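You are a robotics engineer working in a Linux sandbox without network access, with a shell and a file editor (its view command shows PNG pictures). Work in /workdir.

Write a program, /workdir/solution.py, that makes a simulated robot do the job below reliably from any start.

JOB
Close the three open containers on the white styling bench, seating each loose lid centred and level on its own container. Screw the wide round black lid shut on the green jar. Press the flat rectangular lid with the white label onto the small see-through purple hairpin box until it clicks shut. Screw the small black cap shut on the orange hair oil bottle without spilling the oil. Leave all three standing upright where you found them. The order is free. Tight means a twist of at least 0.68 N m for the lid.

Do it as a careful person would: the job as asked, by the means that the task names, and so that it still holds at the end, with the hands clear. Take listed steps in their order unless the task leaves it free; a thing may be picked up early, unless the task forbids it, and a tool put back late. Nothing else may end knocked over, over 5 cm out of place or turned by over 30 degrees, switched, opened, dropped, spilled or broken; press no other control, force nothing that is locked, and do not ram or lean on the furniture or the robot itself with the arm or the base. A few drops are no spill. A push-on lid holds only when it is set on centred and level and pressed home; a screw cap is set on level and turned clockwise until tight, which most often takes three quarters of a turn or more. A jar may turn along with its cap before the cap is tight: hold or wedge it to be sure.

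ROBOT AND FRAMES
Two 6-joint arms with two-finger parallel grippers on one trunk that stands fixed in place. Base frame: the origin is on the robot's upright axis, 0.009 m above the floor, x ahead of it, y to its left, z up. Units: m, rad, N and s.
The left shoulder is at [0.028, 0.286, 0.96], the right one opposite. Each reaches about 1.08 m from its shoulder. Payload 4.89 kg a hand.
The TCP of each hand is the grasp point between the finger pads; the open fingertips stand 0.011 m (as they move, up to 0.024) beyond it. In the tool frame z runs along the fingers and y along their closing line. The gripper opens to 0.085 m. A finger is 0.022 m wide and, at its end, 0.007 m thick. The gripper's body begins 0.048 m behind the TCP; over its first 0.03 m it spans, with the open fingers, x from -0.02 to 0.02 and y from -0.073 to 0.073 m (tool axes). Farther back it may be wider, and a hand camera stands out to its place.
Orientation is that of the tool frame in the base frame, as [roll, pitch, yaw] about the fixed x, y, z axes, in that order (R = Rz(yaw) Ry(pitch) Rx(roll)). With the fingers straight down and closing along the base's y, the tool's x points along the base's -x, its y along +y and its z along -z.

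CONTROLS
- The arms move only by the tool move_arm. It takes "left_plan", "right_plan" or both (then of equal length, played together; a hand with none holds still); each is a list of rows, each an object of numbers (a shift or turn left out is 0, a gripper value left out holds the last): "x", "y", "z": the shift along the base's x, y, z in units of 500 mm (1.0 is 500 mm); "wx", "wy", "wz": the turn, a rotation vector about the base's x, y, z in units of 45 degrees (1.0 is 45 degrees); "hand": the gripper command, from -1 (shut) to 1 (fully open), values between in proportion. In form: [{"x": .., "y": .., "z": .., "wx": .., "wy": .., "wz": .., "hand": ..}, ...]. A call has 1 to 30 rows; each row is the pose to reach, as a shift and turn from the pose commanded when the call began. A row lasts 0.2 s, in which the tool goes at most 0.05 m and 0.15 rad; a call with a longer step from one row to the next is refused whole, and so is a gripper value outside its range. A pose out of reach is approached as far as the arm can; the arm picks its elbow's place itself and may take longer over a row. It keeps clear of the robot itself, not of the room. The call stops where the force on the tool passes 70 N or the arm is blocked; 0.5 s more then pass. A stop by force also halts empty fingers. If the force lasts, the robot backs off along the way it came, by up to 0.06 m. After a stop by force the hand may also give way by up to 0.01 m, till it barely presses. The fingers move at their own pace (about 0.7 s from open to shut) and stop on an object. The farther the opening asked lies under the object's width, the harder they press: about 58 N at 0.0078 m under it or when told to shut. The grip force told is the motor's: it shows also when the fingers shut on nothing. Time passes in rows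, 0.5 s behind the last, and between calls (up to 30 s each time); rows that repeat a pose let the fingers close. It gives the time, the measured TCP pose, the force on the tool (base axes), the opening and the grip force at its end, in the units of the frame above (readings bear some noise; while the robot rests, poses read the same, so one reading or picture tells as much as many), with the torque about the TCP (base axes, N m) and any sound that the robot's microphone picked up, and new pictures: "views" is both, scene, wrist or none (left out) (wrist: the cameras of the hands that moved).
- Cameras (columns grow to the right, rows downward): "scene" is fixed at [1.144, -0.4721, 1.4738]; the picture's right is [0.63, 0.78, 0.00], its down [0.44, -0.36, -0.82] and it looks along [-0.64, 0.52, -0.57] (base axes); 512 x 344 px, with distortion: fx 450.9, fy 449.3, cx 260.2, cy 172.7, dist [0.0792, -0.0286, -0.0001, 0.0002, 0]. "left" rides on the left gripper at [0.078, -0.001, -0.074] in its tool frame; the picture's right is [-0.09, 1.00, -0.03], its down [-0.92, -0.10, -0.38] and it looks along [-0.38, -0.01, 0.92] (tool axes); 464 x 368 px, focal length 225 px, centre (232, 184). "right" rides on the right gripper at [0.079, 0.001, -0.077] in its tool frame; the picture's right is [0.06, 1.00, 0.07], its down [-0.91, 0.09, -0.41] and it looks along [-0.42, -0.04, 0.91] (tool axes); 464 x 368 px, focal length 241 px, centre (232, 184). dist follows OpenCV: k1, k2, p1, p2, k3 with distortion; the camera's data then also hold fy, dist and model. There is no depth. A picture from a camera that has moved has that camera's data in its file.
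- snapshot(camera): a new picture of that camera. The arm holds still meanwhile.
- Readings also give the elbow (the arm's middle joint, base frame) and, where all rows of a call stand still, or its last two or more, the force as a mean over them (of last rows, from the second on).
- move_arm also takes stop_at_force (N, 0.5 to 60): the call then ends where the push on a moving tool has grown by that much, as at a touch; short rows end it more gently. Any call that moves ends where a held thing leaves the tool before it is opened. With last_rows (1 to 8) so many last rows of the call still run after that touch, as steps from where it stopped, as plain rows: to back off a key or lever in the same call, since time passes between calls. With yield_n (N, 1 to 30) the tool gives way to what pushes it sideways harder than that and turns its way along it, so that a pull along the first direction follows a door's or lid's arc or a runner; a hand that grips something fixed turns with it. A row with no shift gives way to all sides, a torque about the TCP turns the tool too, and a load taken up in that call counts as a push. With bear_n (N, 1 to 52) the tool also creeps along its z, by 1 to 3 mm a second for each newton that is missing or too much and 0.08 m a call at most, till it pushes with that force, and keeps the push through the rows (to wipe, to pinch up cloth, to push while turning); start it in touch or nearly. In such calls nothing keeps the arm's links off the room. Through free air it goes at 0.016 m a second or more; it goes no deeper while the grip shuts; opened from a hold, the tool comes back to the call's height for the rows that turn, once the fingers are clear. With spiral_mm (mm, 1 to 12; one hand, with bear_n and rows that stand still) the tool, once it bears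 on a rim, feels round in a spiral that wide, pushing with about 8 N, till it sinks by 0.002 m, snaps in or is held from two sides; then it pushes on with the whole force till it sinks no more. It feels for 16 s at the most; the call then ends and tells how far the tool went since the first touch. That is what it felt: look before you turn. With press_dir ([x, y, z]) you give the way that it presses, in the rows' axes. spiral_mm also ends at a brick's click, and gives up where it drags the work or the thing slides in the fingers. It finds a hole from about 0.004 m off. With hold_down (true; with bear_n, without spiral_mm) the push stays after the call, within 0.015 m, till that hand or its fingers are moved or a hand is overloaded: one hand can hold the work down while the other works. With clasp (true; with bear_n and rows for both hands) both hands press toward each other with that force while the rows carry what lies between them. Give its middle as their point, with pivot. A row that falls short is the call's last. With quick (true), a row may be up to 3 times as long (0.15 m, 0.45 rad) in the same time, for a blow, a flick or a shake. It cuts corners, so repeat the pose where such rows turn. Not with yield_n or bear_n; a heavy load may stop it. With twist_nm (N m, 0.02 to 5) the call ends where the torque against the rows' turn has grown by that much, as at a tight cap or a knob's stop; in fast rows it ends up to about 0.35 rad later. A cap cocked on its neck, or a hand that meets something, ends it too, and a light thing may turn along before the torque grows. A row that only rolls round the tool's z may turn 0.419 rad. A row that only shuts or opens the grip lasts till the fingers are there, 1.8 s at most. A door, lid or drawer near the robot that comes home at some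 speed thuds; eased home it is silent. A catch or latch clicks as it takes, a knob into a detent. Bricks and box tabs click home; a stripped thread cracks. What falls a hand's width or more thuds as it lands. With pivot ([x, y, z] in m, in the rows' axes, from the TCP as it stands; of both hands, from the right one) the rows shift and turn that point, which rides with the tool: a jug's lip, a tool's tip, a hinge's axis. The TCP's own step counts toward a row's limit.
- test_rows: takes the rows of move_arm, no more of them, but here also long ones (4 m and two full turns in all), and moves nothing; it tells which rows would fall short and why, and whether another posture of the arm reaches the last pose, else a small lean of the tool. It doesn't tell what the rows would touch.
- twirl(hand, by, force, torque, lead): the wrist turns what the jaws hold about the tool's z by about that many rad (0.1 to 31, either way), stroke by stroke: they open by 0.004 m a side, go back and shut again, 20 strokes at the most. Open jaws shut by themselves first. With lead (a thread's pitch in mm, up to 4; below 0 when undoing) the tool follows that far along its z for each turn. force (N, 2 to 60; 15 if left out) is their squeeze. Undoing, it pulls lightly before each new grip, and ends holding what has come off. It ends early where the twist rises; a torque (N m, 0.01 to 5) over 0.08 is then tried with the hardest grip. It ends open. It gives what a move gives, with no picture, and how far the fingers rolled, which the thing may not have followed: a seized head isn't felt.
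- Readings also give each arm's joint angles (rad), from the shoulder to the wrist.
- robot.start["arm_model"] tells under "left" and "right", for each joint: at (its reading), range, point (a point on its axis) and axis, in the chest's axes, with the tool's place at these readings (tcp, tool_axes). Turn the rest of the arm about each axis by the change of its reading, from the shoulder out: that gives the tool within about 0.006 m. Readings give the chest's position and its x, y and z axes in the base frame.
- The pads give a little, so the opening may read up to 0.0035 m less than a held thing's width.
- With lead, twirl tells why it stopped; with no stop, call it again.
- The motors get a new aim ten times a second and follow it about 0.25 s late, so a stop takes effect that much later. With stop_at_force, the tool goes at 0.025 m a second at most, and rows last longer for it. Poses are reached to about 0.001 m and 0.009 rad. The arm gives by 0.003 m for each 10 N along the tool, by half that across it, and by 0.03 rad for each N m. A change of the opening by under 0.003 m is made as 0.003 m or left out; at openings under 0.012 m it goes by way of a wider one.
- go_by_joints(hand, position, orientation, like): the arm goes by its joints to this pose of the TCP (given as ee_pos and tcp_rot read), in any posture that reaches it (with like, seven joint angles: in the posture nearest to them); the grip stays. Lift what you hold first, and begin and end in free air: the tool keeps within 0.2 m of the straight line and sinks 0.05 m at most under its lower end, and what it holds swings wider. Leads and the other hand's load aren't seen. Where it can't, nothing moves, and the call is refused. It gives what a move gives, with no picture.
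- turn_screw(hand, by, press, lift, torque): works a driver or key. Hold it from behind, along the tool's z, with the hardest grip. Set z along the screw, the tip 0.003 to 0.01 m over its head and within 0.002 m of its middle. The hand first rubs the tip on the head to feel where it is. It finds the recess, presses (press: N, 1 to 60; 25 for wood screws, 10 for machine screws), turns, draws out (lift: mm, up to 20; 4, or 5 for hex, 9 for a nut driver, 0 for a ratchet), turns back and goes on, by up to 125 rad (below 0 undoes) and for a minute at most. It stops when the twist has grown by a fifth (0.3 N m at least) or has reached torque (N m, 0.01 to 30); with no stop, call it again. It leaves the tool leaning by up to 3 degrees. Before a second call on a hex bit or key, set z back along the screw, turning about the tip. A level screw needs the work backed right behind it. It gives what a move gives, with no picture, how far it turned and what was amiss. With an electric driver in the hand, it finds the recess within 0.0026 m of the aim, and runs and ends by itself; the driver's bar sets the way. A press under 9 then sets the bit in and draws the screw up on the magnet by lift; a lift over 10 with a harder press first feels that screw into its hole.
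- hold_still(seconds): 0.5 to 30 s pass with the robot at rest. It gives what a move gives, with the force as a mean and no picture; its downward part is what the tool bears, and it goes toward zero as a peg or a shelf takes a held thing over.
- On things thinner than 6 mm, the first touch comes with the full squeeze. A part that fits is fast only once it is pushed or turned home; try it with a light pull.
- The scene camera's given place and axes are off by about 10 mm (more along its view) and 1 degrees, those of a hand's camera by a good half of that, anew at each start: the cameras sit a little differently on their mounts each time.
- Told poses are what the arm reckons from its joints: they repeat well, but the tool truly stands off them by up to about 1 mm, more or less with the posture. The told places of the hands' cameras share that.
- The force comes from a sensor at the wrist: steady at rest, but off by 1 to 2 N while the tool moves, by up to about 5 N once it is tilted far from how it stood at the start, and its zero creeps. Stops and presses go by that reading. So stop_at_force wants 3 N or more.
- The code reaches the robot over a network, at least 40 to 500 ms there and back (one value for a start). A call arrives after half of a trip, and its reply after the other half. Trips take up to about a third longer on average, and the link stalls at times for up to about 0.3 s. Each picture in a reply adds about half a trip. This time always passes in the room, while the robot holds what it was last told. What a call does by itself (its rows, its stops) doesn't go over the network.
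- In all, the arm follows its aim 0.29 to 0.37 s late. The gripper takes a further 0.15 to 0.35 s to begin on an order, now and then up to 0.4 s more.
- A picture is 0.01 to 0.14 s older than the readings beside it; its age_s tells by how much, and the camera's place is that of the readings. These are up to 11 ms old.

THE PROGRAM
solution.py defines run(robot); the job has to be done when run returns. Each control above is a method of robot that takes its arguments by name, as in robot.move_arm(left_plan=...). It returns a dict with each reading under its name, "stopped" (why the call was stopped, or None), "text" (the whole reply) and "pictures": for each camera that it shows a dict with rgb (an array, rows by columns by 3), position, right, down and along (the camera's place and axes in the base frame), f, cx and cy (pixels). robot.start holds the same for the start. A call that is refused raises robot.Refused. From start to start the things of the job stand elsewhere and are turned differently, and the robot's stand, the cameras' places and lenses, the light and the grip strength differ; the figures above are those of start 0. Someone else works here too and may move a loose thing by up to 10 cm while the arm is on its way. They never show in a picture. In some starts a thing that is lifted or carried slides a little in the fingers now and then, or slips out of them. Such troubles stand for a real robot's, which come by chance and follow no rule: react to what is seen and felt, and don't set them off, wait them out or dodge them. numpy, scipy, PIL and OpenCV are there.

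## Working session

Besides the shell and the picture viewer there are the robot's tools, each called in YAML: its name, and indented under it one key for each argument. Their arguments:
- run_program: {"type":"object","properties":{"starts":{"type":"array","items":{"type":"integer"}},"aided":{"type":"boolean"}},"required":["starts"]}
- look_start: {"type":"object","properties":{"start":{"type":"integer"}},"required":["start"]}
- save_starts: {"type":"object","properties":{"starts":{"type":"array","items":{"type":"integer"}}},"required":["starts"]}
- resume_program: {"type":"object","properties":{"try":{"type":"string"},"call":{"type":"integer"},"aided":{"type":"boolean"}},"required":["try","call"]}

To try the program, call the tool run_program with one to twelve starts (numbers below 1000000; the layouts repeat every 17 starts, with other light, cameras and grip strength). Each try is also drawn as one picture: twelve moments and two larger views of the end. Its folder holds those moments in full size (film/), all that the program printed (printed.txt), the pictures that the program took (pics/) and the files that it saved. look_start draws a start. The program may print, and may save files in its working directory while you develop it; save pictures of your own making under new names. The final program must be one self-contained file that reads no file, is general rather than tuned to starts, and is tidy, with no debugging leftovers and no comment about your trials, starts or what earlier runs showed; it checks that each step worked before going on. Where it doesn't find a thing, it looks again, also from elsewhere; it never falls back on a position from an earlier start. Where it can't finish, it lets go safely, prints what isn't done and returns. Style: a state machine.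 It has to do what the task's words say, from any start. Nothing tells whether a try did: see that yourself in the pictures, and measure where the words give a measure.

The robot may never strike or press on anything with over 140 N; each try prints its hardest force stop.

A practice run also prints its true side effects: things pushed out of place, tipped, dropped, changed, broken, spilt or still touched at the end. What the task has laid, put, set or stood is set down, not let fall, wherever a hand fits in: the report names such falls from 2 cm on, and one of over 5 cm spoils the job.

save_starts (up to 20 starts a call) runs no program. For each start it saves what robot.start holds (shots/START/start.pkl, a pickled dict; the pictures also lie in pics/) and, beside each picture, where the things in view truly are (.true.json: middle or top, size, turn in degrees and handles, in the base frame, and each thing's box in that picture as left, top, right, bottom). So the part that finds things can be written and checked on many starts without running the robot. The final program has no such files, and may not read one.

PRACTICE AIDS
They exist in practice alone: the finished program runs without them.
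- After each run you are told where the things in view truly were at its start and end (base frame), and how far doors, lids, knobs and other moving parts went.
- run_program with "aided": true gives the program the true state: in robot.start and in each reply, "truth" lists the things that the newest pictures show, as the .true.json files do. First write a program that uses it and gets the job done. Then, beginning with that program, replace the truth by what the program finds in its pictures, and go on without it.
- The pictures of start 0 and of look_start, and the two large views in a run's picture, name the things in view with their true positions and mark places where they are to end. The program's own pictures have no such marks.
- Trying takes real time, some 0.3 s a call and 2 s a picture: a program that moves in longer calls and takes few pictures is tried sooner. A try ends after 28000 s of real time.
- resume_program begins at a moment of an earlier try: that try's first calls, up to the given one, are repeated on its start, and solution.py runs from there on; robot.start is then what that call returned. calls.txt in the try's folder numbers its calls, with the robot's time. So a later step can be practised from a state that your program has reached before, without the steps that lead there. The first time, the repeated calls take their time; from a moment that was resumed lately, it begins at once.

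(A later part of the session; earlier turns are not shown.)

View /workdir/runs/033_start215/film.png

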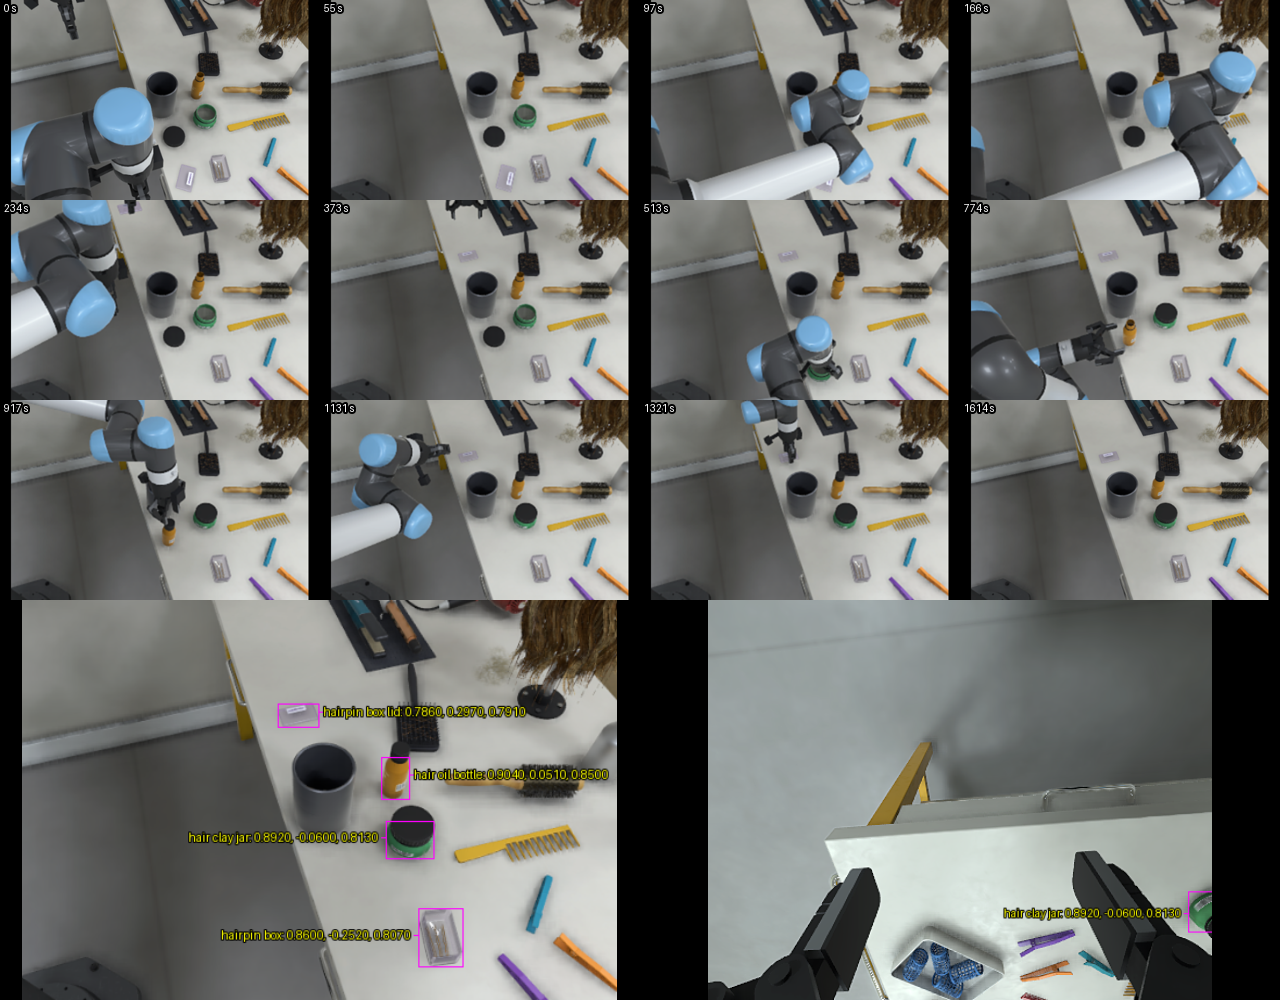

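```bash
cd /workdir && cat src/g_job.py
```

```text
# --------------------------------------------------------------------------
# Skills: looking at, taking, carrying and setting down things
# --------------------------------------------------------------------------

# Viewpoints of the left hand as (x, y, yaw, lean); the right hand takes their mirror images.
FIRST_LOOKS = ((0.72, 0.25, -1.3, 0.25), (0.72, 0.25, -0.2, 0.45))
TOUR = ((0.70, 0.60, 0, 0.2), (0.86, 0.56, -1.5, 0), (0.86, 0.30, -1.5, 0), (0.84, 0.04, -1.5, 0),
        (0.70, 0.00, 0, 0.3), (0.82, 0.12, 1.3, 0), (0.86, 0.44, 1.5, 0), (0.72, 0.30, 0, 0.2))
FIRST_LOOK_HEIGHT = 1.24
TOUR_HEIGHT = 0.27  # over the bench
# Where, over the bench, and how the hands face each other crosswise to pass a lid.
MEETING_POINT = np.array([0.65, 0.12, 0.28])
MEETING_AXES = {"right": attitude(1.2, np.pi / 2), "left": attitude(1.2 - np.pi / 2, -np.pi / 2, 1.2)}


class Skills:
    def __init__(self, robot):
        self.link, self.scene = Link(robot), Scene()
        self.arms = {side: Arm(self.link, side, self.scene.mounts[side]) for side in SIDE}
        self.holder = None  # the arm that holds a container from the front
        self.recent = []  # the views in which a thing was last located
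        self.astray = set()  # the things that have fallen or gone
        self.homes = {}  # where the containers that have been handled stood before

    things = property(lambda self: self.scene.things)

    @property
    def planner(self):
        return Planner(self.scene, self.holder and self.holder.spheres)

    # ---- moving about

    @staticmethod
    def parking_pose(side, z):
        return Pose(np.array([0.54, 0.48 * SIDE[side], z]), attitude(0.0))

    def nearest_arm(self, thing):
        return min(self.arms.values(), key=lambda arm: length(thing.foot - arm_base(arm.side)))

    def travel(self, arm, goal, opening=None, but=()):
        """Takes a hand to a pose by a free way, after getting the other one out of the way if that is idle."""
        other = self.arms[OTHER[arm.side]]
        if other is not self.holder:
            self.park(other)
        load, but = (as_load(arm.carried(), arm.pose), [arm.load.name]) if arm.load else ((), but)
        self.pass_by(arm, goal, max(arm.opening, opening or 0.0), load, but)
        if opening is not None and abs(opening - arm.opening) > 0.002:
            arm.open(opening)

    def park(self, arm):
        goal = self.parking_pose(arm.side, self.scene.level + TOUR_HEIGHT)
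        if length(arm.pose.at - goal.at) > 0.06:
            self.pass_by(arm, goal, arm.opening)

    def pass_by(self, arm, goal, opening, load=(), but=()):
        """Takes a hand to a pose, clear of the things on the bench and of the other arm."""
        planner = Planner(self.scene, self.arms[OTHER[arm.side]].spheres)
        route = planner.low_route if load else planner.route
        arm.go_through(route(arm.side, arm.pose, goal, opening, load, but))

    # ---- looking and feeling

    def look_round(self, stops, z, shift=0.0):
        """Views from a row of viewpoints at one height, with one hand after the other."""
        views = []
        for side, arm in self.arms.items():
            for x, y, yaw, lean in stops:
                pose = Pose(np.array([x, (y + shift) * SIDE[side], z]), attitude(yaw * SIDE[side], lean))
                arm.go(within_reach(side, pose), 0.04, FULL_OPENING)
                views.append(arm.look())
            arm.go(self.parking_pose(side, z), 0.04)
        return views

    def look_at(self, thing, arm, earlier=()):
        """Two new views of a thing from above."""
        views = []
        for pose in sorted(self.planner.viewpoints(arm.side, thing, earlier),
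                           key=lambda pose: abs(pose.yaw - arm.pose.yaw)):
            self.travel(arm, pose, FULL_OPENING)
            views.append(arm.look(self.holder))
        return views

    def touch_bench(self):
        """The height of the bench, felt at a free spot among the things."""
        middle = np.mean([thing.foot for thing in self.things.values()], axis=0)
        arm = self.arms["left" if middle[1] > 0 else "right"]
        pose = self.planner.free_spot(arm.side, Pose(middle, attitude(0.0)).backed(fingertip(0.0)), 0.0)
        arm.open(0.0)
        self.travel(arm, pose.raised(HOVER))
        touched = arm.land(pose, 0.012)
        felt = arm.pose.at[2] - fingertip(0.0)
        arm.go(pose.raised(HOVER))
        return felt if touched and abs(felt - self.scene.level) < 0.008 else self.scene.level

    def locate(self, name, arm):
        """Looks at a thing from above, following it if it has moved, and returns it as it now stands."""
        tried = []
        for _ in range(3):
            known = self.things[name]
            self.recent = self.look_at(known, arm, tried)
            tried += self.recent
            area = around(known.foot, 0.16)
            thing = self.scene.find(known, self.recent, area) or self.scene.find(known, tried, area)
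            if thing:
                self.things[name], tried = thing, []
                if length(thing.foot - known.foot) < 0.04:
                    self.follow_neighbours(thing, self.recent)
                    return thing
        self.astray.add(name)
        raise Setback(f"the {name} is not near the place where it was")

    def follow_neighbours(self, thing, views):
        """Notes the new place of any other thing that the views show to have been moved."""
        for other in list(self.things.values()):
            if other is not thing and self.scene.has_left(other, views):
                self.things[other.name] = self.scene.find(other, views, around(other.foot, 0.14)) or other
                note("neighbour", other.name, (self.things[other.name].foot - other.foot) * 1e3)

    def confirm(self, name, view, tolerance=0.005):
        """Makes sure by a close view that a thing is where it should be, and returns it as it stands."""
        known = self.things[name]
        seen = known.moved(known.foot)
        mark = self.scene.measure(seen, [view], {**PLACE_SPREADS, **SIZE_SPREADS})
        thing = known.moved(seen.foot, seen.yaw)
        note("confirm", name, mark, (thing.foot - known.foot) * 1e3)
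        if mark < LIKELY or length(thing.foot - known.foot) > tolerance:
            raise Setback(f"the {name} is not where it should be")
        if self.recent:
            self.scene.refine(thing, self.recent + [view])
        self.things[name], self.recent = thing, []
        return thing

    # ---- handling things

    def take(self, thing, grasp):
        """Grips a thing that has just been located."""
        arm = self.arms[grasp.side]
        if self.recent[0].mount is not arm.mount and length(self.locate(thing.name, arm).foot - thing.foot) > 0.006:
            raise Setback(f"the {thing.name} has been moved")
        opening, width = opening_for(thing, grasp.yaw), handle_width(thing, grasp.yaw)
        arm.open(opening)
        self.travel(arm, grasp.on(thing).raised(HOVER), but=[thing.name])
        thing = self.confirm(thing.name, arm.look())
        pose = grasp.on(thing)
        if thing.name == "box lid" and not self.scene.is_raised(thing):
            sunk = fingertip(width) - fingertip(opening) + 0.001
            if not arm.land(pose.raised(-sunk), 0.006) or abs(arm.pose.at[2] + sunk - pose.at[2]) > 0.003:
                raise Setback("the fingers did not reach the bench beside the box lid")
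            arm.go(arm.pose.raised(sunk))
        else:
            brink = pose.raised(thing.kind.handle[1] * thing.height + 0.002)
            touched = arm.feel(brink, 0.005)
            if not touched:
                arm.settle(brink)
            if touched or arm.feel(pose, 0.004):
                raise Setback(f"the fingers met something on their way round the {thing.name}")
        arm.grip(width, SQUEEZES[thing.name])
        held = thing.moved(thing.foot)
        self.scene.measure(held, [arm.look()], {X: 0.001, Y: 0.001, YAW: 0.03, **SIZE_SPREADS})
        note("gripped", (held.foot - thing.foot) * 1e3, arm.pose.to_local(held.foot) * 1e3, held.width * 1e3)
        arm.attach(held)

    def check_load(self, arm):
        """Looks at how the gripped thing sits in the fingers, notes it if it has slid, and returns the view."""
        view, thing = arm.look(), arm.carried()
        if not arm.holds:
            raise Setback(f"the {thing.name} has slipped out of the fingers")
        as_taken = self.scene.measure(thing, [view], {}, ())
        spreads = {X: 0.004, Y: 0.004, FOOT: 0.006, YAW: 0.05, TILT_X: 0.05, TILT_Y: 0.05}
        as_fitted = self.scene.measure(thing, [view], spreads, (22, 22, 16, 12, 8, 5, 3, 2.5))
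        note("load", thing.name, as_taken, as_fitted, (thing.foot - arm.carried().foot) @ arm.pose.axes * 1e3, np.degrees(thing.tilt))
        if as_fitted > max(SURE, as_taken + 0.2):
            arm.attach(thing)
        return view

    def carry(self, container, stations):
        """Carries a container that has just been located low over the bench to the best of some stations."""
        grasp, station, way = self.planner.carriage(container, stations)
        arm = self.arms[grasp.side]
        self.take(container, grasp)
        self.homes.setdefault(container.name, arm.carried().foot)
        arm.go_through([arm.pose.shifted(shift) for shift in way])
        self.check_load(arm)
        self.set_down(arm)
        return station

    def hand_over(self, giver):
        """Passes a lid to the other hand, which takes it from the opposite side, and returns that hand."""
        taker = self.arms[OTHER[giver.side]]
        meeting = {arm: Pose(MEETING_POINT + self.scene.level * UP, MEETING_AXES[arm.side]) for arm in (giver, taker)}
        hanging = {arm: Pose(pose.backed(0.2).at, attitude(0.0)) for arm, pose in meeting.items()}
        self.travel(giver, hanging[giver])
        try:
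            giver.go(meeting[giver])
            lid, axes = giver.carried(), meeting[taker].axes
            width = np.ptp(lid.vertices() @ axes[:, 1])
            pose = Pose(lid.middle, axes).backed(fingertip(width) - lid.height / 2 - 0.002)
            taker.open(min(width + 0.014, FULL_OPENING))
            taker.go(pose.backed(0.08))
            taker.settle(pose.backed(lid.height + 0.01))
            if taker.feel(pose):
                raise Setback(f"the fingers met something on their way round the {lid.name}")
            taker.grip(width, SQUEEZES[lid.name])
            taker.attach(lid)
            giver.load = None
        finally:
            for arm in sorted(meeting, key=lambda arm: bool(arm.load)):
                if not arm.load:
                    arm.open(FULL_OPENING)
                arm.go(arm.pose.backed(0.06))
                arm.go(hanging[arm])
        return taker

    def put_aside(self, arm, axes):
        """Sets what a hand carries on a free spot of the bench, with the hand turned to `axes`."""
        pose = Pose(arm.pose.at, axes)
        thing = arm.carried(pose)
        drop = thing.lowest - self.scene.level
        homes = [[*home, self.things[name].radius] for name, home in self.homes.items()]
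        planner = Planner(self.scene, np.vstack([self.arms[OTHER[arm.side]].spheres, *homes]))
        spot = planner.free_spot(arm.side, pose.raised(-drop), arm.open_width, as_load(thing, pose), [thing.name])
        self.travel(arm, spot.raised(max(drop, 0.015)))
        self.set_down(arm)

    def set_down(self, arm):
        """Lowers what a hand carries until it stands on the bench, and lets go."""
        thing = arm.carried()
        if not arm.feel(arm.pose.raised(self.scene.level - thing.lowest - 0.02), 0.0015):
            raise Setback(f"the {thing.name} did not come to stand on the bench")
        self.let_go(arm, self.scene.level)

    def let_go(self, arm, level=None):
        """Opens a hand and lifts it clear. What it carried is noted as standing upright, at `level` if given."""
        if arm.load:
            held = arm.carried()
            self.things[held.name] = self.things[held.name].moved([*held.foot[:2], level or held.foot[2]], held.yaw)
        arm.open(arm.open_width)
        arm.go(within_reach(arm.side, arm.pose.raised(HOVER)), 0.015)


# --------------------------------------------------------------------------
# The job, as a state machine: each state is a method that returns the next
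# --------------------------------------------------------------------------

SNUG = 0.25  # N m
TWISTS = {"jar": 1.3, "bottle": 1.0}  # N m, aimed at
LEAST_TWISTS = {"jar": 0.75, "bottle": 0.55}  # N m; the jar's lid counts as tight from 0.68 on
LEAST_TURN, MOST_TURN = 2.6, 9.5  # rad, of a lid that runs down its thread
PRESS_FORCES = (15, 30, 42, 52)  # N
PATIENCE = 4  # setbacks with one container before the others get their turn
SETBACKS_TO_CLOSE, SETBACKS_TO_PUT_BACK, SETBACKS_IN_ALL = 12, 16, 20  # for each container


class Job(Skills):
    def __init__(self, robot):
        super().__init__(robot)
        self.missing = list(KINDS)
        self.turned = {}  # how far the lid of each container has been turned on its thread
        self.tumbled = set()  # the screw lids that may lie on either face
        self.closed = set()
        self.setbacks = dict.fromkeys([None, *LID_OF], 0)
        self.name = None  # of the container in work
        self.worker = None  # the arm that handles its lid
        self.laying = None  # the grasp with which the box lid is laid on

    container = property(lambda self: self.things[self.name])
    lid_name = property(lambda self: LID_OF[self.name])
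    lid = property(lambda self: self.things.get(self.lid_name))  # None while it sits on its thread

    def run(self):
        state = self.survey
        while state:
            try:
                note("STATE", state.__name__, self.name)
                state = state()
            except Setback as setback:
                state = self.after_setback(setback, self.survey if self.scene.room is None else self.recover)
        self.report()

    def after_setback(self, reason, remedy):
        print(f"Setback: {reason}")
        self.setbacks[self.name] += 1
        return remedy if self.setbacks[self.name] < SETBACKS_IN_ALL else self.give_up

    def report(self):
        faults = [f"the {name} was not found" for name in self.missing]
        faults += [f"the {name} is not closed" for name in LID_OF if name not in self.closed]
        faults += [f"the {name} is not back in its place" for name in self.homes]
        print(f"Not done: {'; '.join(faults)}." if faults else "All three are closed and in their places.")

    def join(self):
        """Notes that the screw lid sits on its thread. From then on the two count as one thing."""
        if self.lid:
            self.things[self.name] = self.container.topped_with(self.things.pop(self.lid_name))
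            self.turned[self.name] = 0.0

    # ---- deciding what to do

    def survey(self):
        """Finds the bench and the things on it."""
        for shift in (0.0, 0.1, -0.08):
            first = self.look_round(FIRST_LOOKS, FIRST_LOOK_HEIGHT, shift)
            jar = self.scene.find_jar(first)
            views = first + self.look_round(TOUR, jar.foot[2] + TOUR_HEIGHT if jar else FIRST_LOOK_HEIGHT, shift)
            self.missing = self.scene.map_out(views)
            if not self.missing:
                break
        if not self.things:
            return None
        self.scene.calibrate(views, self.touch_bench())
        return self.choose

    def choose(self):
        """Picks the container to work on, and its next step."""
        waiting = [name for name, lid in LID_OF.items() if name not in self.closed
                   and {name, lid}.isdisjoint(self.missing) and self.setbacks[name] < SETBACKS_TO_CLOSE]
        next_up = min(waiting, key=lambda name: self.setbacks[name] // PATIENCE, default=None)
        away = [name for name in self.homes if name != next_up and self.setbacks[name] < SETBACKS_TO_PUT_BACK]
        self.name = away[0] if away else next_up
        if self.name is None:
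            return self.stand_clear
        if self.astray & {self.name, self.lid_name}:
            return self.search
        if away:
            return self.take_home
        if self.lid and (self.lid.tilt or self.lid.is_round and self.scene.is_raised(self.lid)):
            return self.shift_lid
        return self.fetch_box_lid if self.name == "box" else self.bring_to_edge

    def stand_clear(self):
        for arm in self.arms.values():
            self.park(arm)
        return None

    # ---- the box

    def fetch_box_lid(self):
        """Takes the box lid."""
        transfer = self.planner.lid_transfer(self.lid, self.container)
        arm = self.arms[transfer[0].side] if transfer else self.nearest_arm(self.container)
        if not self.scene.is_raised(self.lid):
            self.locate("box", arm)
        self.locate("box lid", arm)
        transfer = self.planner.lid_transfer(self.lid, self.container)
        if transfer is None:
            return self.after_setback("the box lid cannot be taken from where it lies to the box", self.shift_lid)
        taking, self.laying = transfer
        self.worker = self.arms[taking.side]
        self.take(self.lid, taking)
        return self.lay_box_lid

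    def lay_box_lid(self):
        """Lays the lid centred and level on the box."""
        arm, box = self.worker, self.container
        self.link.sounds.clear()
        self.travel(arm, self.laying.on(self.lid.moved(box.top, box.yaw)).raised(LID_HOVER))
        box = self.confirm("box", self.check_load(arm))
        lid = arm.carried()
        pose = lid.moved(box.top, lid.yaw + wrap(box.yaw - lid.yaw, np.pi)).frame().holding(arm.load_frame)
        if not arm.land(pose.raised(0.002), 0.012):
            raise Setback("the box lid did not come to lie on the box")
        note("lay depth", (arm.pose.at - pose.at) * 1e3)
        self.let_go(arm)
        return self.press_box_lid

    def press_box_lid(self):
        """Presses on the lid's middle, harder and harder, until it clicks."""
        arm, box = self.worker, self.container
        self.astray.add("box lid")
        lid = self.confirm("box lid", arm.look())
        note("lid on box", (lid.foot - box.top) * 1e3, np.degrees(wrap(lid.yaw - box.yaw, np.pi)))
        if length((lid.foot - box.top)[:2]) > 0.003 or abs(wrap(lid.yaw - box.yaw, np.pi)) > 0.07:
            raise Setback("the box lid does not lie centred on the box")
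        arm.open(0.0)
        pose = Pose(box.top + 2 * lid.height * UP, arm.pose.axes).backed(fingertip(0.0))
        if not arm.land(pose, 0.008) or arm.pose.at[2] - pose.at[2] > 0.005 + 0.011 * length(pose.swing):
            raise Setback("the box lid does not lie level on the box")
        note("press depth", (arm.pose.at - pose.at) * 1e3)
        for force in PRESS_FORCES:
            arm.bear(force, press_dir=[0, 0, -1])
            if any("snap" in sound or "click" in sound for sound in self.link.sounds):
                self.closed.add("box")
                break
        arm.go(pose.raised(HOVER))
        if "box" not in self.closed:
            raise Setback("the box lid did not click")
        self.astray.discard("box lid")
        return self.choose

    # ---- the jar and the bottle

    def bring_to_edge(self):
        """Sets the container where one hand can hold it from the front while the other one works."""
        container = self.locate(self.name, self.nearest_arm(self.container))
        stations = self.planner.stations(container, self.lid)
        if not stations:
            remedy = self.shift_lid if self.lid else self.choose
            return self.after_setback(f"there is no room to hold the {self.name} and fetch its lid", remedy)
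        here = [station for station in stations if length(station.foot - container.foot) < 1e-6]
        station = min(here, key=lambda station: station.cost) if here else self.carry(container, stations)
        self.worker = self.arms[station.turner]
        return self.hold_container

    def hold_container(self):
        """Grips the container's body with a level hand."""
        arm, known = self.arms[OTHER[self.worker.side]], self.container
        container = self.locate(self.name, arm)
        if length(container.foot - known.foot) > 0.015:
            raise Setback(f"the {self.name} has been moved")
        self.homes.setdefault(self.name, container.foot)
        pose, width = self.planner.holding_pose(container), min(container.width, FULL_OPENING) - 0.002
        self.travel(arm, pose.backed(0.1))
        self.holder = arm
        arm.settle(pose.backed(container.radius + 0.02))
        barely_fits = container.width > FULL_OPENING - 0.005
        for short in (0.016, 0.0) if barely_fits else (0.0,):  # a first grip with the fingertips centres it
            if arm.holds:
                arm.open(FULL_OPENING)
            if arm.feel(pose.backed(short), 0.003):
                raise Setback(f"the hand met something on its way round the {self.name}")
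            arm.grip(width, 0.005 if short else 0.011)
        return self.fetch_lid

    def fetch_lid(self):
        """Takes the screw lid."""
        container = self.locate(self.name, self.worker)
        note("held at", self.holder.pose.to_local(self.container.foot) * 1e3)
        if self.holder.pose.to_local(container.foot)[2] > 0.03 or not self.holder.holds:
            raise Setback(f"the {self.name} is not held")
        thing = self.locate(self.lid_name, self.worker) if self.lid else container
        grasps = self.planner.grasps(thing, [self.worker.side])
        if not grasps:
            raise Setback(f"the {self.lid_name} cannot be gripped while the {self.name} is held there")
        self.take(thing, grasps[0])
        return self.seat_lid if self.lid else self.screw_lid

    def seat_lid(self):
        """Sets the lid centred and level on the neck."""
        arm, name = self.worker, self.lid_name
        on_rim = self.lid.moved(self.container.top).frame()
        self.travel(arm, on_rim.holding(arm.load_frame).raised(LID_HOVER))
        self.check_load(arm)
        pose = on_rim.holding(arm.load_frame)
        if not arm.land(pose, self.lid.height + 0.008):
            raise Setback(f"the {name} did not meet the {self.name}")
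        note("seat depth", (arm.pose.at - pose.at) * 1e3)
        seated = pose.at[2] - 0.35 * self.lid.height
        if arm.pose.at[2] > seated:
            arm.bear(10, spiral_mm=5)
            note("spiral depth", (arm.pose.at - pose.at) * 1e3)
        if arm.pose.at[2] > seated:
            remedy = self.take_lid_away if arm.pose.at[2] > pose.at[2] - 0.002 else self.recover
            return self.after_setback(f"the {name} did not sink onto the {self.name}", remedy)
        return self.screw_lid

    def screw_lid(self):
        """Turns the lid down until it is snug."""
        self.join()
        angle, stopped = self.worker.twirl(MOST_TURN, SNUG)
        self.turned[self.name] += angle
        if not self.holder.holds or stopped and "twist" not in stopped:
            raise Setback(f"the {self.name} got away while its lid was turned")
        if not stopped or self.turned[self.name] < LEAST_TURN:
            return self.after_setback(f"the {self.lid_name} did not run down its thread", self.unscrew_lid)
        return self.tighten_lid

    def tighten_lid(self):
        """Twists the lid tight, measuring the torque."""
        self.worker.grip(handle_width(self.container))
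        twist = self.worker.twist(TWISTS[self.name])
        self.holder.open(FULL_OPENING)
        self.let_go(self.worker)
        if twist < LEAST_TWISTS[self.name]:
            raise Setback(f"the {self.lid_name} slipped at a twist of {twist:.2f} N m")
        print(f"The {self.lid_name} is tightened with {twist:.2f} N m.")
        self.closed.add(self.name)
        return self.release_container

    def release_container(self):
        """Opens the holding hand, gets the other one out of its way, and draws it back."""
        if self.holder:
            self.holder.open(FULL_OPENING)
            self.park(self.worker)
            arm, self.holder = self.holder, None
            arm.go(arm.pose.backed(0.1), 0.008)
        return self.choose

    def take_home(self):
        """Sets the container back where it was found."""
        home = self.homes[self.name]
        container = self.locate(self.name, self.nearest_arm(self.container.moved(home)))
        if length(container.foot - home) < 0.012:
            del self.homes[self.name]
        else:
            self.carry(container, [Station(home, 0.0)])
        return self.choose

    # ---- when something has gone wrong

    def recover(self):
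        """Frees both hands."""
        for arm in self.arms.values():
            if arm.load and arm.holds:
                try:
                    self.put_aside(arm, arm.pose.axes)
                except Setback:
                    if not arm.holds:
                        raise
                    self.set_down(arm)
            elif arm.load:
                self.astray.add(arm.load.name)
                self.let_go(arm, self.scene.level)
            elif arm is not self.holder and arm.pose.at[2] < self.scene.level + SAFE_HEIGHT - HOVER:
                self.let_go(arm)
        return self.release_container

    def search(self):
        """Looks for a thing that fell or has gone: near its last place, then all over the bench."""
        name = self.lid_name if self.lid_name in self.astray else self.name
        self.astray.remove(name)
        known = self.things[name]
        find = self.scene.find if name == self.name else self.scene.find_fallen
        views = self.look_at(known, self.nearest_arm(known))
        views += self.look_at(known, self.nearest_arm(known), views)
        thing = find(known, views, around(known.foot, 0.2))
        if thing is None:
            self.stand_clear()
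            thing = find(known, self.look_round(TOUR, self.scene.level + TOUR_HEIGHT), WORK_AREA)
        if thing is None:
            self.setbacks[self.name] += PATIENCE - 2
            raise Setback(f"the {name} is nowhere to be seen")
        note("found", name, thing.middle * 1e3, np.degrees(thing.yaw), np.degrees(thing.tilt))
        self.things[name] = thing
        if thing is self.lid and thing.is_round:
            self.tumbled.add(name)
            if thing.tilt < 0.25 and length((thing.foot - self.container.foot)[:2]) < 0.004:
                self.join()
        return self.choose

    def take_lid_away(self):
        """Puts down a screw lid that does not go on. If it has fallen or failed before, it must be upside down."""
        name = self.lid_name
        self.put_aside(self.worker, self.worker.pose.axes)
        if name in self.tumbled:
            self.things[name] = self.lid.tipped([np.pi, 0, 0])
        self.tumbled.add(name)
        return self.release_container

    def shift_lid(self):
        """Lays a lid that lies tilted, upside down, on something or out of reach flat on a free spot."""
        lid = self.lid
        side, pose, laying = self.planner.righting(lid)
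        arm = self.arms[side]
        self.astray.add(lid.name)
        arm.open(opening_for(lid, pose.yaw))
        self.travel(arm, pose.backed(HOVER), but=[lid.name])
        arm.settle(pose.backed(HOVER))
        if arm.feel(pose) and length(arm.pose.at - pose.at) > 0.004:
            raise Setback(f"the fingers met something on their way round the {lid.name}")
        arm.grip(handle_width(lid, pose.yaw), SQUEEZES[lid.name])
        arm.attach(lid)
        if arm.feel(within_reach(side, arm.pose.raised(0.02)), force=8):
            arm.open(arm.open_width)
            raise Setback(f"the {lid.name} is stuck")
        if lid.frame().axes[:, 2] @ pose.axes[:, 2] > 0.99:
            arm, laying = self.hand_over(arm), attitude(0.0)
        self.put_aside(arm, laying)
        return self.search

    def unscrew_lid(self):
        """Takes off a lid that has not found its thread."""
        arm, (container, lid) = self.worker, self.container.kind.parts
        arm.twirl(-MOST_TURN, 2 * TWISTS[self.name])
        arm.grip(lid.width)
        if arm.feel(arm.pose.raised(LID_HOVER), force=10):
            arm.open(arm.open_width)
            raise Setback(f"the {lid.name} does not come off")
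        self.things.update({self.name: container.moved(self.container.foot), lid.name: lid})
        arm.attach(lid.moved(lid.foot + arm.pose.at - grasp_pose(lid, arm.pose.yaw).at))
        return self.recover

    def give_up(self):
        """Lowers whatever is still held, lets go of it and takes the hands clear."""
        for arm in self.arms.values():
            with suppress(Setback):
                if arm.load and arm.holds:
                    self.set_down(arm)
                elif arm is not self.holder:
                    self.let_go(arm)
        with suppress(Setback):
            self.release_container()
        return None


def run(robot):
    Job(robot).run()
```

```bash
cd /workdir && cat src/e_plan.py
```

```text
# --------------------------------------------------------------------------
# Planning grasps and ways
# --------------------------------------------------------------------------

SQUEEZES = {**dict.fromkeys(KINDS, FULL_OPENING), "box lid": 0.006}  # by how much the fingers undercut a width
FINGER_HALF_WIDTH = 0.011
FINGER_SPHERES, ARM_SPHERES = 12, 5  # how many of the spheres of an arm cover its fingers, its wrist and forearm
SAFE_HEIGHT = 0.215  # of the TCP over the bench
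HOVER = 0.045  # of the TCP over its place at a grasp
LID_HOVER = 0.025  # of a held lid over its container
STATION_INSET = 0.053  # keeps the holding hand's camera in front of the bench
LIFTS, LIFT_COSTS = np.array([0.005, 0.03, 0.055]), np.array([1.0, 6.0, 15.0])


def hand_spheres(opening):
    """Spheres (x, y, z, radius), in the tool frame, that cover a hand."""
    tip, half = fingertip(opening), opening / 2
    finger = np.array([[-0.007, half + 0.004, tip - 0.004, 0.005], [0.007, half + 0.004, tip - 0.004, 0.005],
                       [0, half + 0.005, tip - 0.016, 0.009], [0, half + 0.007, tip - 0.033, 0.013],
                       [0, half + 0.012, tip - 0.056, 0.02], [0, 0.046, -0.075, 0.022]])
    body = [[0, 0, -0.078, 0.03], [0, 0, -0.125, 0.042], [0, 0, -0.18, 0.045],
            [0.084, 0, -0.09, 0.023], [0.055, 0, -0.115, 0.022], [-0.04, 0, -0.096, 0.025]]
    return np.vstack([finger, finger * [1, -1, 1, 1], body])


def arm_spheres(side, pose, opening, load=()):
    """Spheres that cover a hand, its load, its wrist and its forearm. `pose.at` may be an array of points."""
    local = np.vstack([hand_spheres(opening), *load])
    joints = arm_joints(side, pose)[0]
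    forearm = [joints[..., :1, :] * share + joints[..., 1:2, :] * (1 - share) for share in (0.25, 0.5)]
    points = np.concatenate([pose.at[..., None, :] + local[:, :3] @ pose.axes.T, joints[..., 1:, :], *forearm], -2)
    radii = np.concatenate([local[:, 3], np.full(ARM_SPHERES, 0.062)])
    return np.concatenate([points, np.broadcast_to(radii[:, None], points.shape[:-1] + (1,))], axis=-1)


def as_load(thing, grasp):
    """The spheres of a held thing, in the tool frame."""
    spheres = thing.spheres()
    return [np.column_stack([grasp.to_local(spheres[:, :3]), spheres[:, 3]])]


def gap_between(first, second):
    distances = np.linalg.norm(first[..., None, :3] - second[:, :3], axis=-1)
    return np.min(distances - first[..., None, 3] - second[:, 3], axis=(-2, -1))


def tightness(gap, ample):
    """A cost that grows from 0 at an ample gap to 1 at none."""
    return np.clip(1 - gap / ample, 0, None) ** 2


def handle_width(thing, yaw=0.0):
    """How wide a thing is between the fingers of a hand with that yaw."""
    along, across, _ = np.abs(heading(yaw + np.pi / 2) @ thing.frame().axes)
    lengthwise = not thing.is_round and along > across
    return thing.width * (thing.values[LONG_SIDE] if lengthwise else thing.kind.handle[0])


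def opening_for(thing, yaw=0.0):
    opening = handle_width(thing, yaw) + 0.014
    return opening if opening < FULL_OPENING - 0.004 else FULL_OPENING


def grasp_pose(thing, yaw, lean=0.0):
    """The pose in which the fingers hold a thing by its upper end."""
    axes = attitude(yaw, lean)
    depth = thing.kind.handle[1] * thing.height - FINGER_HALF_WIDTH * (abs(np.sin(lean)) + np.cos(lean))
    return Pose(thing.top - depth * UP, axes).backed(fingertip(handle_width(thing, yaw)) - FINGER_HALF_WIDTH)


@dataclass
class Grasp:
    side: str
    yaw: float
    lean: float
    cost: float

    def on(self, thing):
        """The pose of this grasp, squared up to the thing as it is now known."""
        correction = 0.0 if thing.is_round else wrap(thing.yaw - self.yaw, np.pi / 2)
        return grasp_pose(thing, self.yaw + correction, self.lean)


@dataclass
class Station:
    """A place by the bench's edge where one hand can hold a container while the other turns its lid."""
    foot: np.ndarray
    cost: float
    turner: str = None


class Planner:
    """Plans for one arm. `beside` are spheres to keep off, such as those of the other arm."""

    def __init__(self, scene, beside=None):
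        self.scene, self.beside = scene, beside

    def gap(self, spheres, but=()):
        gap = self.scene.clearance(spheres, but)
        return gap if self.beside is None else np.minimum(gap, gap_between(spheres, self.beside))

    def headroom(self, spheres):
        """The least gap between spheres and the bench top."""
        return float(np.min(spheres[:, 2] - spheres[:, 3])) - self.scene.level

    def route(self, side, start, goal, opening, load=(), but=()):
        """Poses that lead to a goal: over the top of everything, or with a load as low as there is room."""
        def gap(pose):
            spheres = arm_spheres(side, pose, opening, load)
            return min(self.gap(spheres, but), self.headroom(spheres) + 0.006 if load else np.inf)

        least = min(0.003, gap(start) - 0.004, gap(goal) - 0.004)
        for height in np.arange(0.035 if load else SAFE_HEIGHT, 0.34, 0.02):
            up, over = (within_reach(side, pose.raised(max(0.0, self.scene.level + height - pose.at[2])))
                        for pose in (start, goal))
            across = [within_reach(side, pose) for pose in up.toward(over, 0.03, 0.14)]
            if not all(reaches(side, pose) and gap(pose) > 0.012 for pose in across):
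                continue
            rise, fall = self.climb(side, start, up), self.climb(side, goal, over)[::-1]
            if all(gap(pose) > least for pose in rise + fall):
                return rise[1:] + across + fall[1:]
        raise Setback(f"the {side} hand has no free way")

    def low_route(self, side, start, goal, opening, load, but):
        """Like `route`, but a load stays close over the bench, where it cannot fall far, as long as there is room."""
        def is_free(pose):
            spheres = arm_spheres(side, pose, opening, load)
            return reaches(side, pose) and self.gap(spheres, but) > 0.018 and self.headroom(spheres) > 0.005

        lifted = start.raised(0.012)
        for share in np.linspace(0.9, 0, 10):
            near = Pose(lifted.at + share * (goal.at - start.at) * [1, 1, 0], goal.axes)
            leg = lifted.toward(near, 0.03, 0.14)
            if all(map(is_free, leg)):
                with suppress(Setback):
                    return [lifted] + leg + self.route(side, near, goal, opening, load, but)
        return self.route(side, start, goal, opening, load, but)

    @staticmethod
    def climb(side, low, high):
        """Poses from `low` straight up to the height of `high`, drawn back where the reach ends."""
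        rise = high.at[2] - low.at[2]
        return [low] + [within_reach(side, low.raised(step))
                        for step in np.linspace(0, rise, int(np.ceil(rise / 0.025 - 1e-6)) + 1)[1:]]

    def viewpoints(self, side, thing, avoid=()):
        """Two poses high over a thing that see it from different sides, and from others than `avoid` do."""
        options = []
        for yaw, lean in product(np.arange(-1.8, 1.9, 0.45), (0.0, 0.2, 0.4, 0.6, 0.8)):
            pose = Pose(thing.top, attitude(yaw, lean, bearing(side, thing.top)))
            pose = pose.backed(max(0.07, self.scene.level + SAFE_HEIGHT - thing.top[2]) / np.cos(lean))
            if reaches(side, pose) and self.gap(arm_spheres(side, pose, FULL_OPENING)) > 0.015:
                camera = pose.to_base(CAMERA_PLACE)
                sight = np.column_stack([np.linspace(thing.top, camera, 12)[2:], np.zeros(10)])
                blocked = tightness(self.gap(sight, [thing.name]), thing.radius)
                stale = sum(length(camera - view.told.at) < 0.04 for view in avoid)
                options.append((pose, camera, 0.06 * lean + 0.05 * blocked + 0.1 * stale))
        if not options:
            raise Setback(f"the {side} hand cannot look at the {thing.name}")
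        first, second = max(product(options, options), key=lambda pair: (
            length(pair[0][1] - pair[0][0].at - pair[1][1] + pair[1][0].at) - pair[0][2] - pair[1][2]))
        return first[0], second[0]

    def grasps(self, thing, sides=SIDE, leans=(0.0,), but=()):
        """The ways to take an upright thing from above, best first."""
        if thing.is_round:
            yaws = self.scene.edge_yaw + np.arange(-4, 5) * np.pi / 6
        else:
            yaws = [yaw for yaw in wrap(thing.yaw + np.arange(4) * np.pi / 2) if abs(yaw) < 2.4]
        found = []
        for side, yaw, lean in product(sides, yaws, leans):
            poses = grasp_pose(thing, yaw, lean).shifted(np.outer([0.0, 0.02, HOVER], UP))
            play = opening_for(thing, yaw) - handle_width(thing, yaw)
            if play < 0.003 or not reaches(side, poses).all():
                continue
            spheres = arm_spheres(side, poses, opening_for(thing, yaw))
            gap = min(self.gap(spheres, [thing.name, *but]).min(), self.headroom(spheres[0, FINGER_SPHERES:]))
            if gap > 0.002:
                cost = 0.3 * tightness(gap, 0.025) + tightness(play, 0.016) + 0.4 * abs(lean)
                cost += 0.02 * abs(yaw - bearing(side, thing.foot)) + 0.1 * length(thing.foot - arm_base(side))
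                found.append(Grasp(side, yaw, lean, cost))
        return sorted(found, key=lambda grasp: grasp.cost)

    def pinches(self, lid):
        """The ways to grip a lid in any attitude across its width, as (cost, side, pose)."""
        frame = lid.frame()
        is_flat = abs(frame.axes[2, 2]) > 0.999
        if not lid.is_round:
            closings = [sign * frame.axes[:, axis] for sign, axis in product((1, -1), (0, 1))]
        elif is_flat:
            closings = heading(np.arange(12) * np.pi / 6)
        else:
            closings = [sign * lid.tilt_axis for sign in (1, -1)]
        shifts = (0.0,) if lid.is_round or is_flat else (0.0, 0.012, 0.024)
        for side, closing, lean, shift in product(SIDE, closings, np.linspace(-1.1, 1.1, 11), shifts):
            yaw = np.arctan2(-closing[0], closing[1])
            width = handle_width(lid, yaw)
            if abs(yaw) > 2.4 or width > FULL_OPENING - 0.003:
                continue
            axes = turn(-lean * closing) @ turn(np.arcsin(closing[2]) * heading(yaw)) @ attitude(yaw)
            uphill = np.cross(closing, frame.axes[:, 2])
            pose = Pose(lid.middle + shift * np.sign(uphill[2]) * uphill, axes).backed(fingertip(width) - 0.008)
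            tips = pose.to_base(corners((-0.011, 0.011), (-width / 2, width / 2), [fingertip(width)]))
            pose = pose.raised(max(0.0, self.scene.level + 0.001 - tips[:, 2].min()))
            way = pose.backed(np.array([[0.0], [0.02], [HOVER]]))
            spheres = arm_spheres(side, way, opening_for(lid, yaw))
            gap = min(self.gap(spheres, [lid.name]).min(), self.headroom(spheres[0, FINGER_SPHERES:]))
            if gap > 0 and reaches(side, way).all():
                # The other hand takes an upside-down lid over crosswise and needs the play more.
                play = FULL_OPENING - handle_width(lid, yaw + lid.is_upside_down * np.pi / 2)
                yield tightness(gap, 0.015) + tightness(play, 0.016) + 10 * shift, side, pose

    def righting(self, lid):
        """A hand, its pose round a lid, and the axes with which it lays that flat or lets it tip flat."""
        options, slant = [], wrap(lid.tilt, np.pi)
        tipping = np.arctan2(lid.width / 2, lid.height + 0.002)
        for (cost, side, pose), left_over in product(self.pinches(lid), np.linspace(0, tipping, 7)):
            angle = np.clip(slant, -left_over, left_over) - slant
            laying = Pose(pose.at, turn(angle * lid.tilt_axis) @ pose.axes)
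            laying = laying.raised(self.scene.level - lid.placed(laying.carrying(pose.relative(lid.frame()))).lowest)
            body = arm_spheres(side, laying, lid.width)[FINGER_SPHERES:]
            if reaches(side, laying) and self.headroom(body) > 0.006:
                cost += 3 * left_over ** 2 + 0.3 * (length(pose.swing) ** 2 + length(laying.swing) ** 2)
                options.append((cost, side, pose, laying.axes))
        if not options:
            raise Setback(f"the {lid.name} cannot be gripped where it lies")
        return min(options, key=lambda option: option[0])[1:]

    def free_spot(self, side, pose, opening, load=(), but=()):
        """A low pose, shifted across the bench to where there is room for the hand and its load."""
        poses = Pose(grid(around(pose.at, 0.24), 0.02, pose.at[2]).reshape(-1, 3), pose.axes)
        room = np.minimum(self.gap(arm_spheres(side, poses, opening, load), but), self.scene.inset(poses.at) - 0.04)
        handy = reaches(side, poses.raised(HOVER)) & reaches(side, Pose(poses.at + [0.02, 0, HOVER], attitude(0.0)))
        merit = np.minimum(room, 0.04) - 0.05 * np.linalg.norm(poses.at - pose.at, axis=1) + handy
        return Pose(poses.at[merit.argmax()], pose.axes)

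    def holding_pose(self, container):
        """The level hand that holds a container from the front."""
        height = 0.0235 if container.name == "jar" else 0.35 * container.height
        return Pose(container.foot + height * UP, attitude(self.scene.edge_yaw, np.pi / 2))

    def stations(self, container, lid):
        """The stations at which a container can be closed. `lid` is None if it is on already."""
        edge, (right_end, left_end) = self.scene.edge, self.scene.edge_span
        feet = [edge.to_base(np.array([STATION_INSET, along, 0.0]))
                for along in np.arange(right_end + 0.07, left_end - 0.07, 0.01)]
        if container.radius - 0.005 < edge.to_local(container.foot)[0] < STATION_INSET + 0.005:
            feet.append(container.foot)
        found = []
        for foot, turner in product(feet, SIDE):
            cost = self.station_cost(container.moved(foot), lid, turner)
            if cost is not None:
                found.append(Station(foot, cost, turner))
        return found

    def station_cost(self, container, lid, turner):
        """How awkward it is to close a container where it is; None if that cannot be done."""
        holder, but = OTHER[turner], [container.name]
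        closed = container.topped_with(lid) if lid else container
        hold = self.holding_pose(container)
        approach = hold.backed(np.array([[0.0], [0.05], [0.1], [0.1]])).shifted(np.outer([0, 0, 0, 0.2], UP))
        turning = [grasp_pose(closed, yaw) for yaw in np.arange(12) * np.pi / 6]
        if not (reaches(holder, approach).all() and reaches(turner, turning[0].raised(0.07))):
            return None
        holding = arm_spheres(holder, approach, FULL_OPENING)
        sweep = np.vstack([arm_spheres(turner, pose, opening_for(closed)) for pose in turning])
        gap = min(self.gap(container.spheres(), but), self.gap(holding, but).min(), self.gap(sweep, but))
        if gap < 0.008 or gap_between(sweep, holding[0, -ARM_SPHERES:]) < 0.03:
            return None
        cost = 0.5 * tightness(gap, 0.03) + 1.5 * max(0.0, abs(container.foot[1] - 0.05 * SIDE[turner]) - 0.15)
        if lid is None:
            return cost
        occupied = np.vstack([holding[0], arm_spheres(holder, hold, container.width), container.spheres()])
        grasps = Planner(self.scene, occupied + [0, 0, 0, 0.008]).grasps(lid, [turner], but=but)
        return cost + grasps[0].cost + 0.2 * length(lid.foot - container.foot) if grasps else None

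    def carriage(self, container, stations):
        """The best grasp of a container, the best of some stations, and the shifts that lead there."""
        start, plans = container.foot, []
        for grasp in self.grasps(container, leans=(0.0, 0.2, 0.4, 0.6, 0.8))[:24]:
            if len(plans) > 3 or plans and min(plan[0] for plan in plans) < 0.8:
                break
            shifts, costs, before = self.carrying_costs(container, grasp, stations)
            ends = [np.linalg.norm(start + shifts - station.foot, axis=1).argmin() for station in stations]
            cost, end, station = min(((costs[end] + station.cost, end, station)
                                      for end, station in zip(ends, stations)), key=lambda option: option[0])
            if np.isfinite(cost):
                way = [station.foot - start + LIFTS[0] * UP]
                while end >= 0:
                    way.append(shifts[end])
                    end = before[end]
                smooth = ndimage.uniform_filter1d(np.array(way[::-1]), 3, axis=0, mode="nearest")
                plans.append((cost + grasp.cost, grasp, station, [way[-1], *smooth, way[0]]))
        if not plans:
            raise Setback(f"there is no way to carry the {container.name}")
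        return min(plans, key=lambda plan: plan[0])[1:]

    def carrying_costs(self, container, grasp, stations):
        """A lattice of shifts of a held container, the cost of getting to each, and the shift before it."""
        scene, start, pose = self.scene, container.foot, grasp.on(container)
        ends = np.array([start] + [station.foot for station in stations])
        area = np.array([ends.min(axis=0)[:2] - [0.02, 0.15], ends.max(axis=0)[:2] + [0.08, 0.15]])
        shifts = np.stack([grid(np.round(area - start[:2], 2), 0.01, lift) for lift in LIFTS], axis=2)
        least_inset = min(0.05, scene.edge.to_local(ends)[:, 0].min()) - 0.008
        usable = (scene.edge.to_local(start + shifts)[..., 0] > least_inset) & reaches(grasp.side, pose.shifted(shifts))
        spheres = arm_spheres(grasp.side, pose.shifted(shifts[usable]), opening_for(container, grasp.yaw),
                              as_load(container, pose))
        gap = np.full(usable.shape, -1.0)
        gap[usable] = scene.clearance(spheres, [container.name])
        to_an_end = np.minimum(*(np.linalg.norm(start + shifts - end, axis=-1) for end in ends[[0, -1]]))
        usable &= (gap > 0.004) | (to_an_end < 0.02)
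        price = (LIFT_COSTS + 12 * tightness(gap, 0.02)).ravel()

        numbers = np.pad(np.where(usable, np.arange(usable.size).reshape(usable.shape), -1), 1, constant_values=-1)
        shifts, links = shifts.reshape(-1, 3), []
        for step in ((1, 0, 0), (0, 1, 0), (1, 1, 0), (1, -1, 0), (0, 0, 1)):
            pairs = np.stack([numbers, np.roll(numbers, step, (0, 1, 2))]).reshape(2, -1)
            links.append(pairs[:, pairs.min(axis=0) >= 0])
        first, second = np.hstack(links)
        weights = np.linalg.norm(shifts[first] - shifts[second], axis=1) * (price[first] + price[second]) / 2
        costs, before = dijkstra(sparse.csr_matrix((weights, (first, second)), (len(shifts),) * 2), directed=False,
                                 indices=np.linalg.norm(shifts, axis=1).argmin(), return_predecessors=True)
        return shifts, costs, before

    def lid_transfer(self, lid, box):
        """The best grasp of the box lid and the matching one that lays it on the box, or None."""
        leans = (0.0, 0.2, -0.2, 0.4, -0.4)
        pairs = [(take, lay) for take in self.grasps(lid, leans=leans, but=[box.name] * self.scene.is_raised(lid))
                 for lay in self.grasps(lid.moved(box.top, box.yaw), [take.side], [take.lean], [box.name])
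                 if abs(wrap(take.yaw - lid.yaw - lay.yaw + box.yaw, np.pi)) < 0.1]
        return min(pairs, key=lambda pair: pair[0].cost + pair[1].cost + 0.02 * abs(pair[0].yaw - pair[1].yaw),
                   default=None)
```

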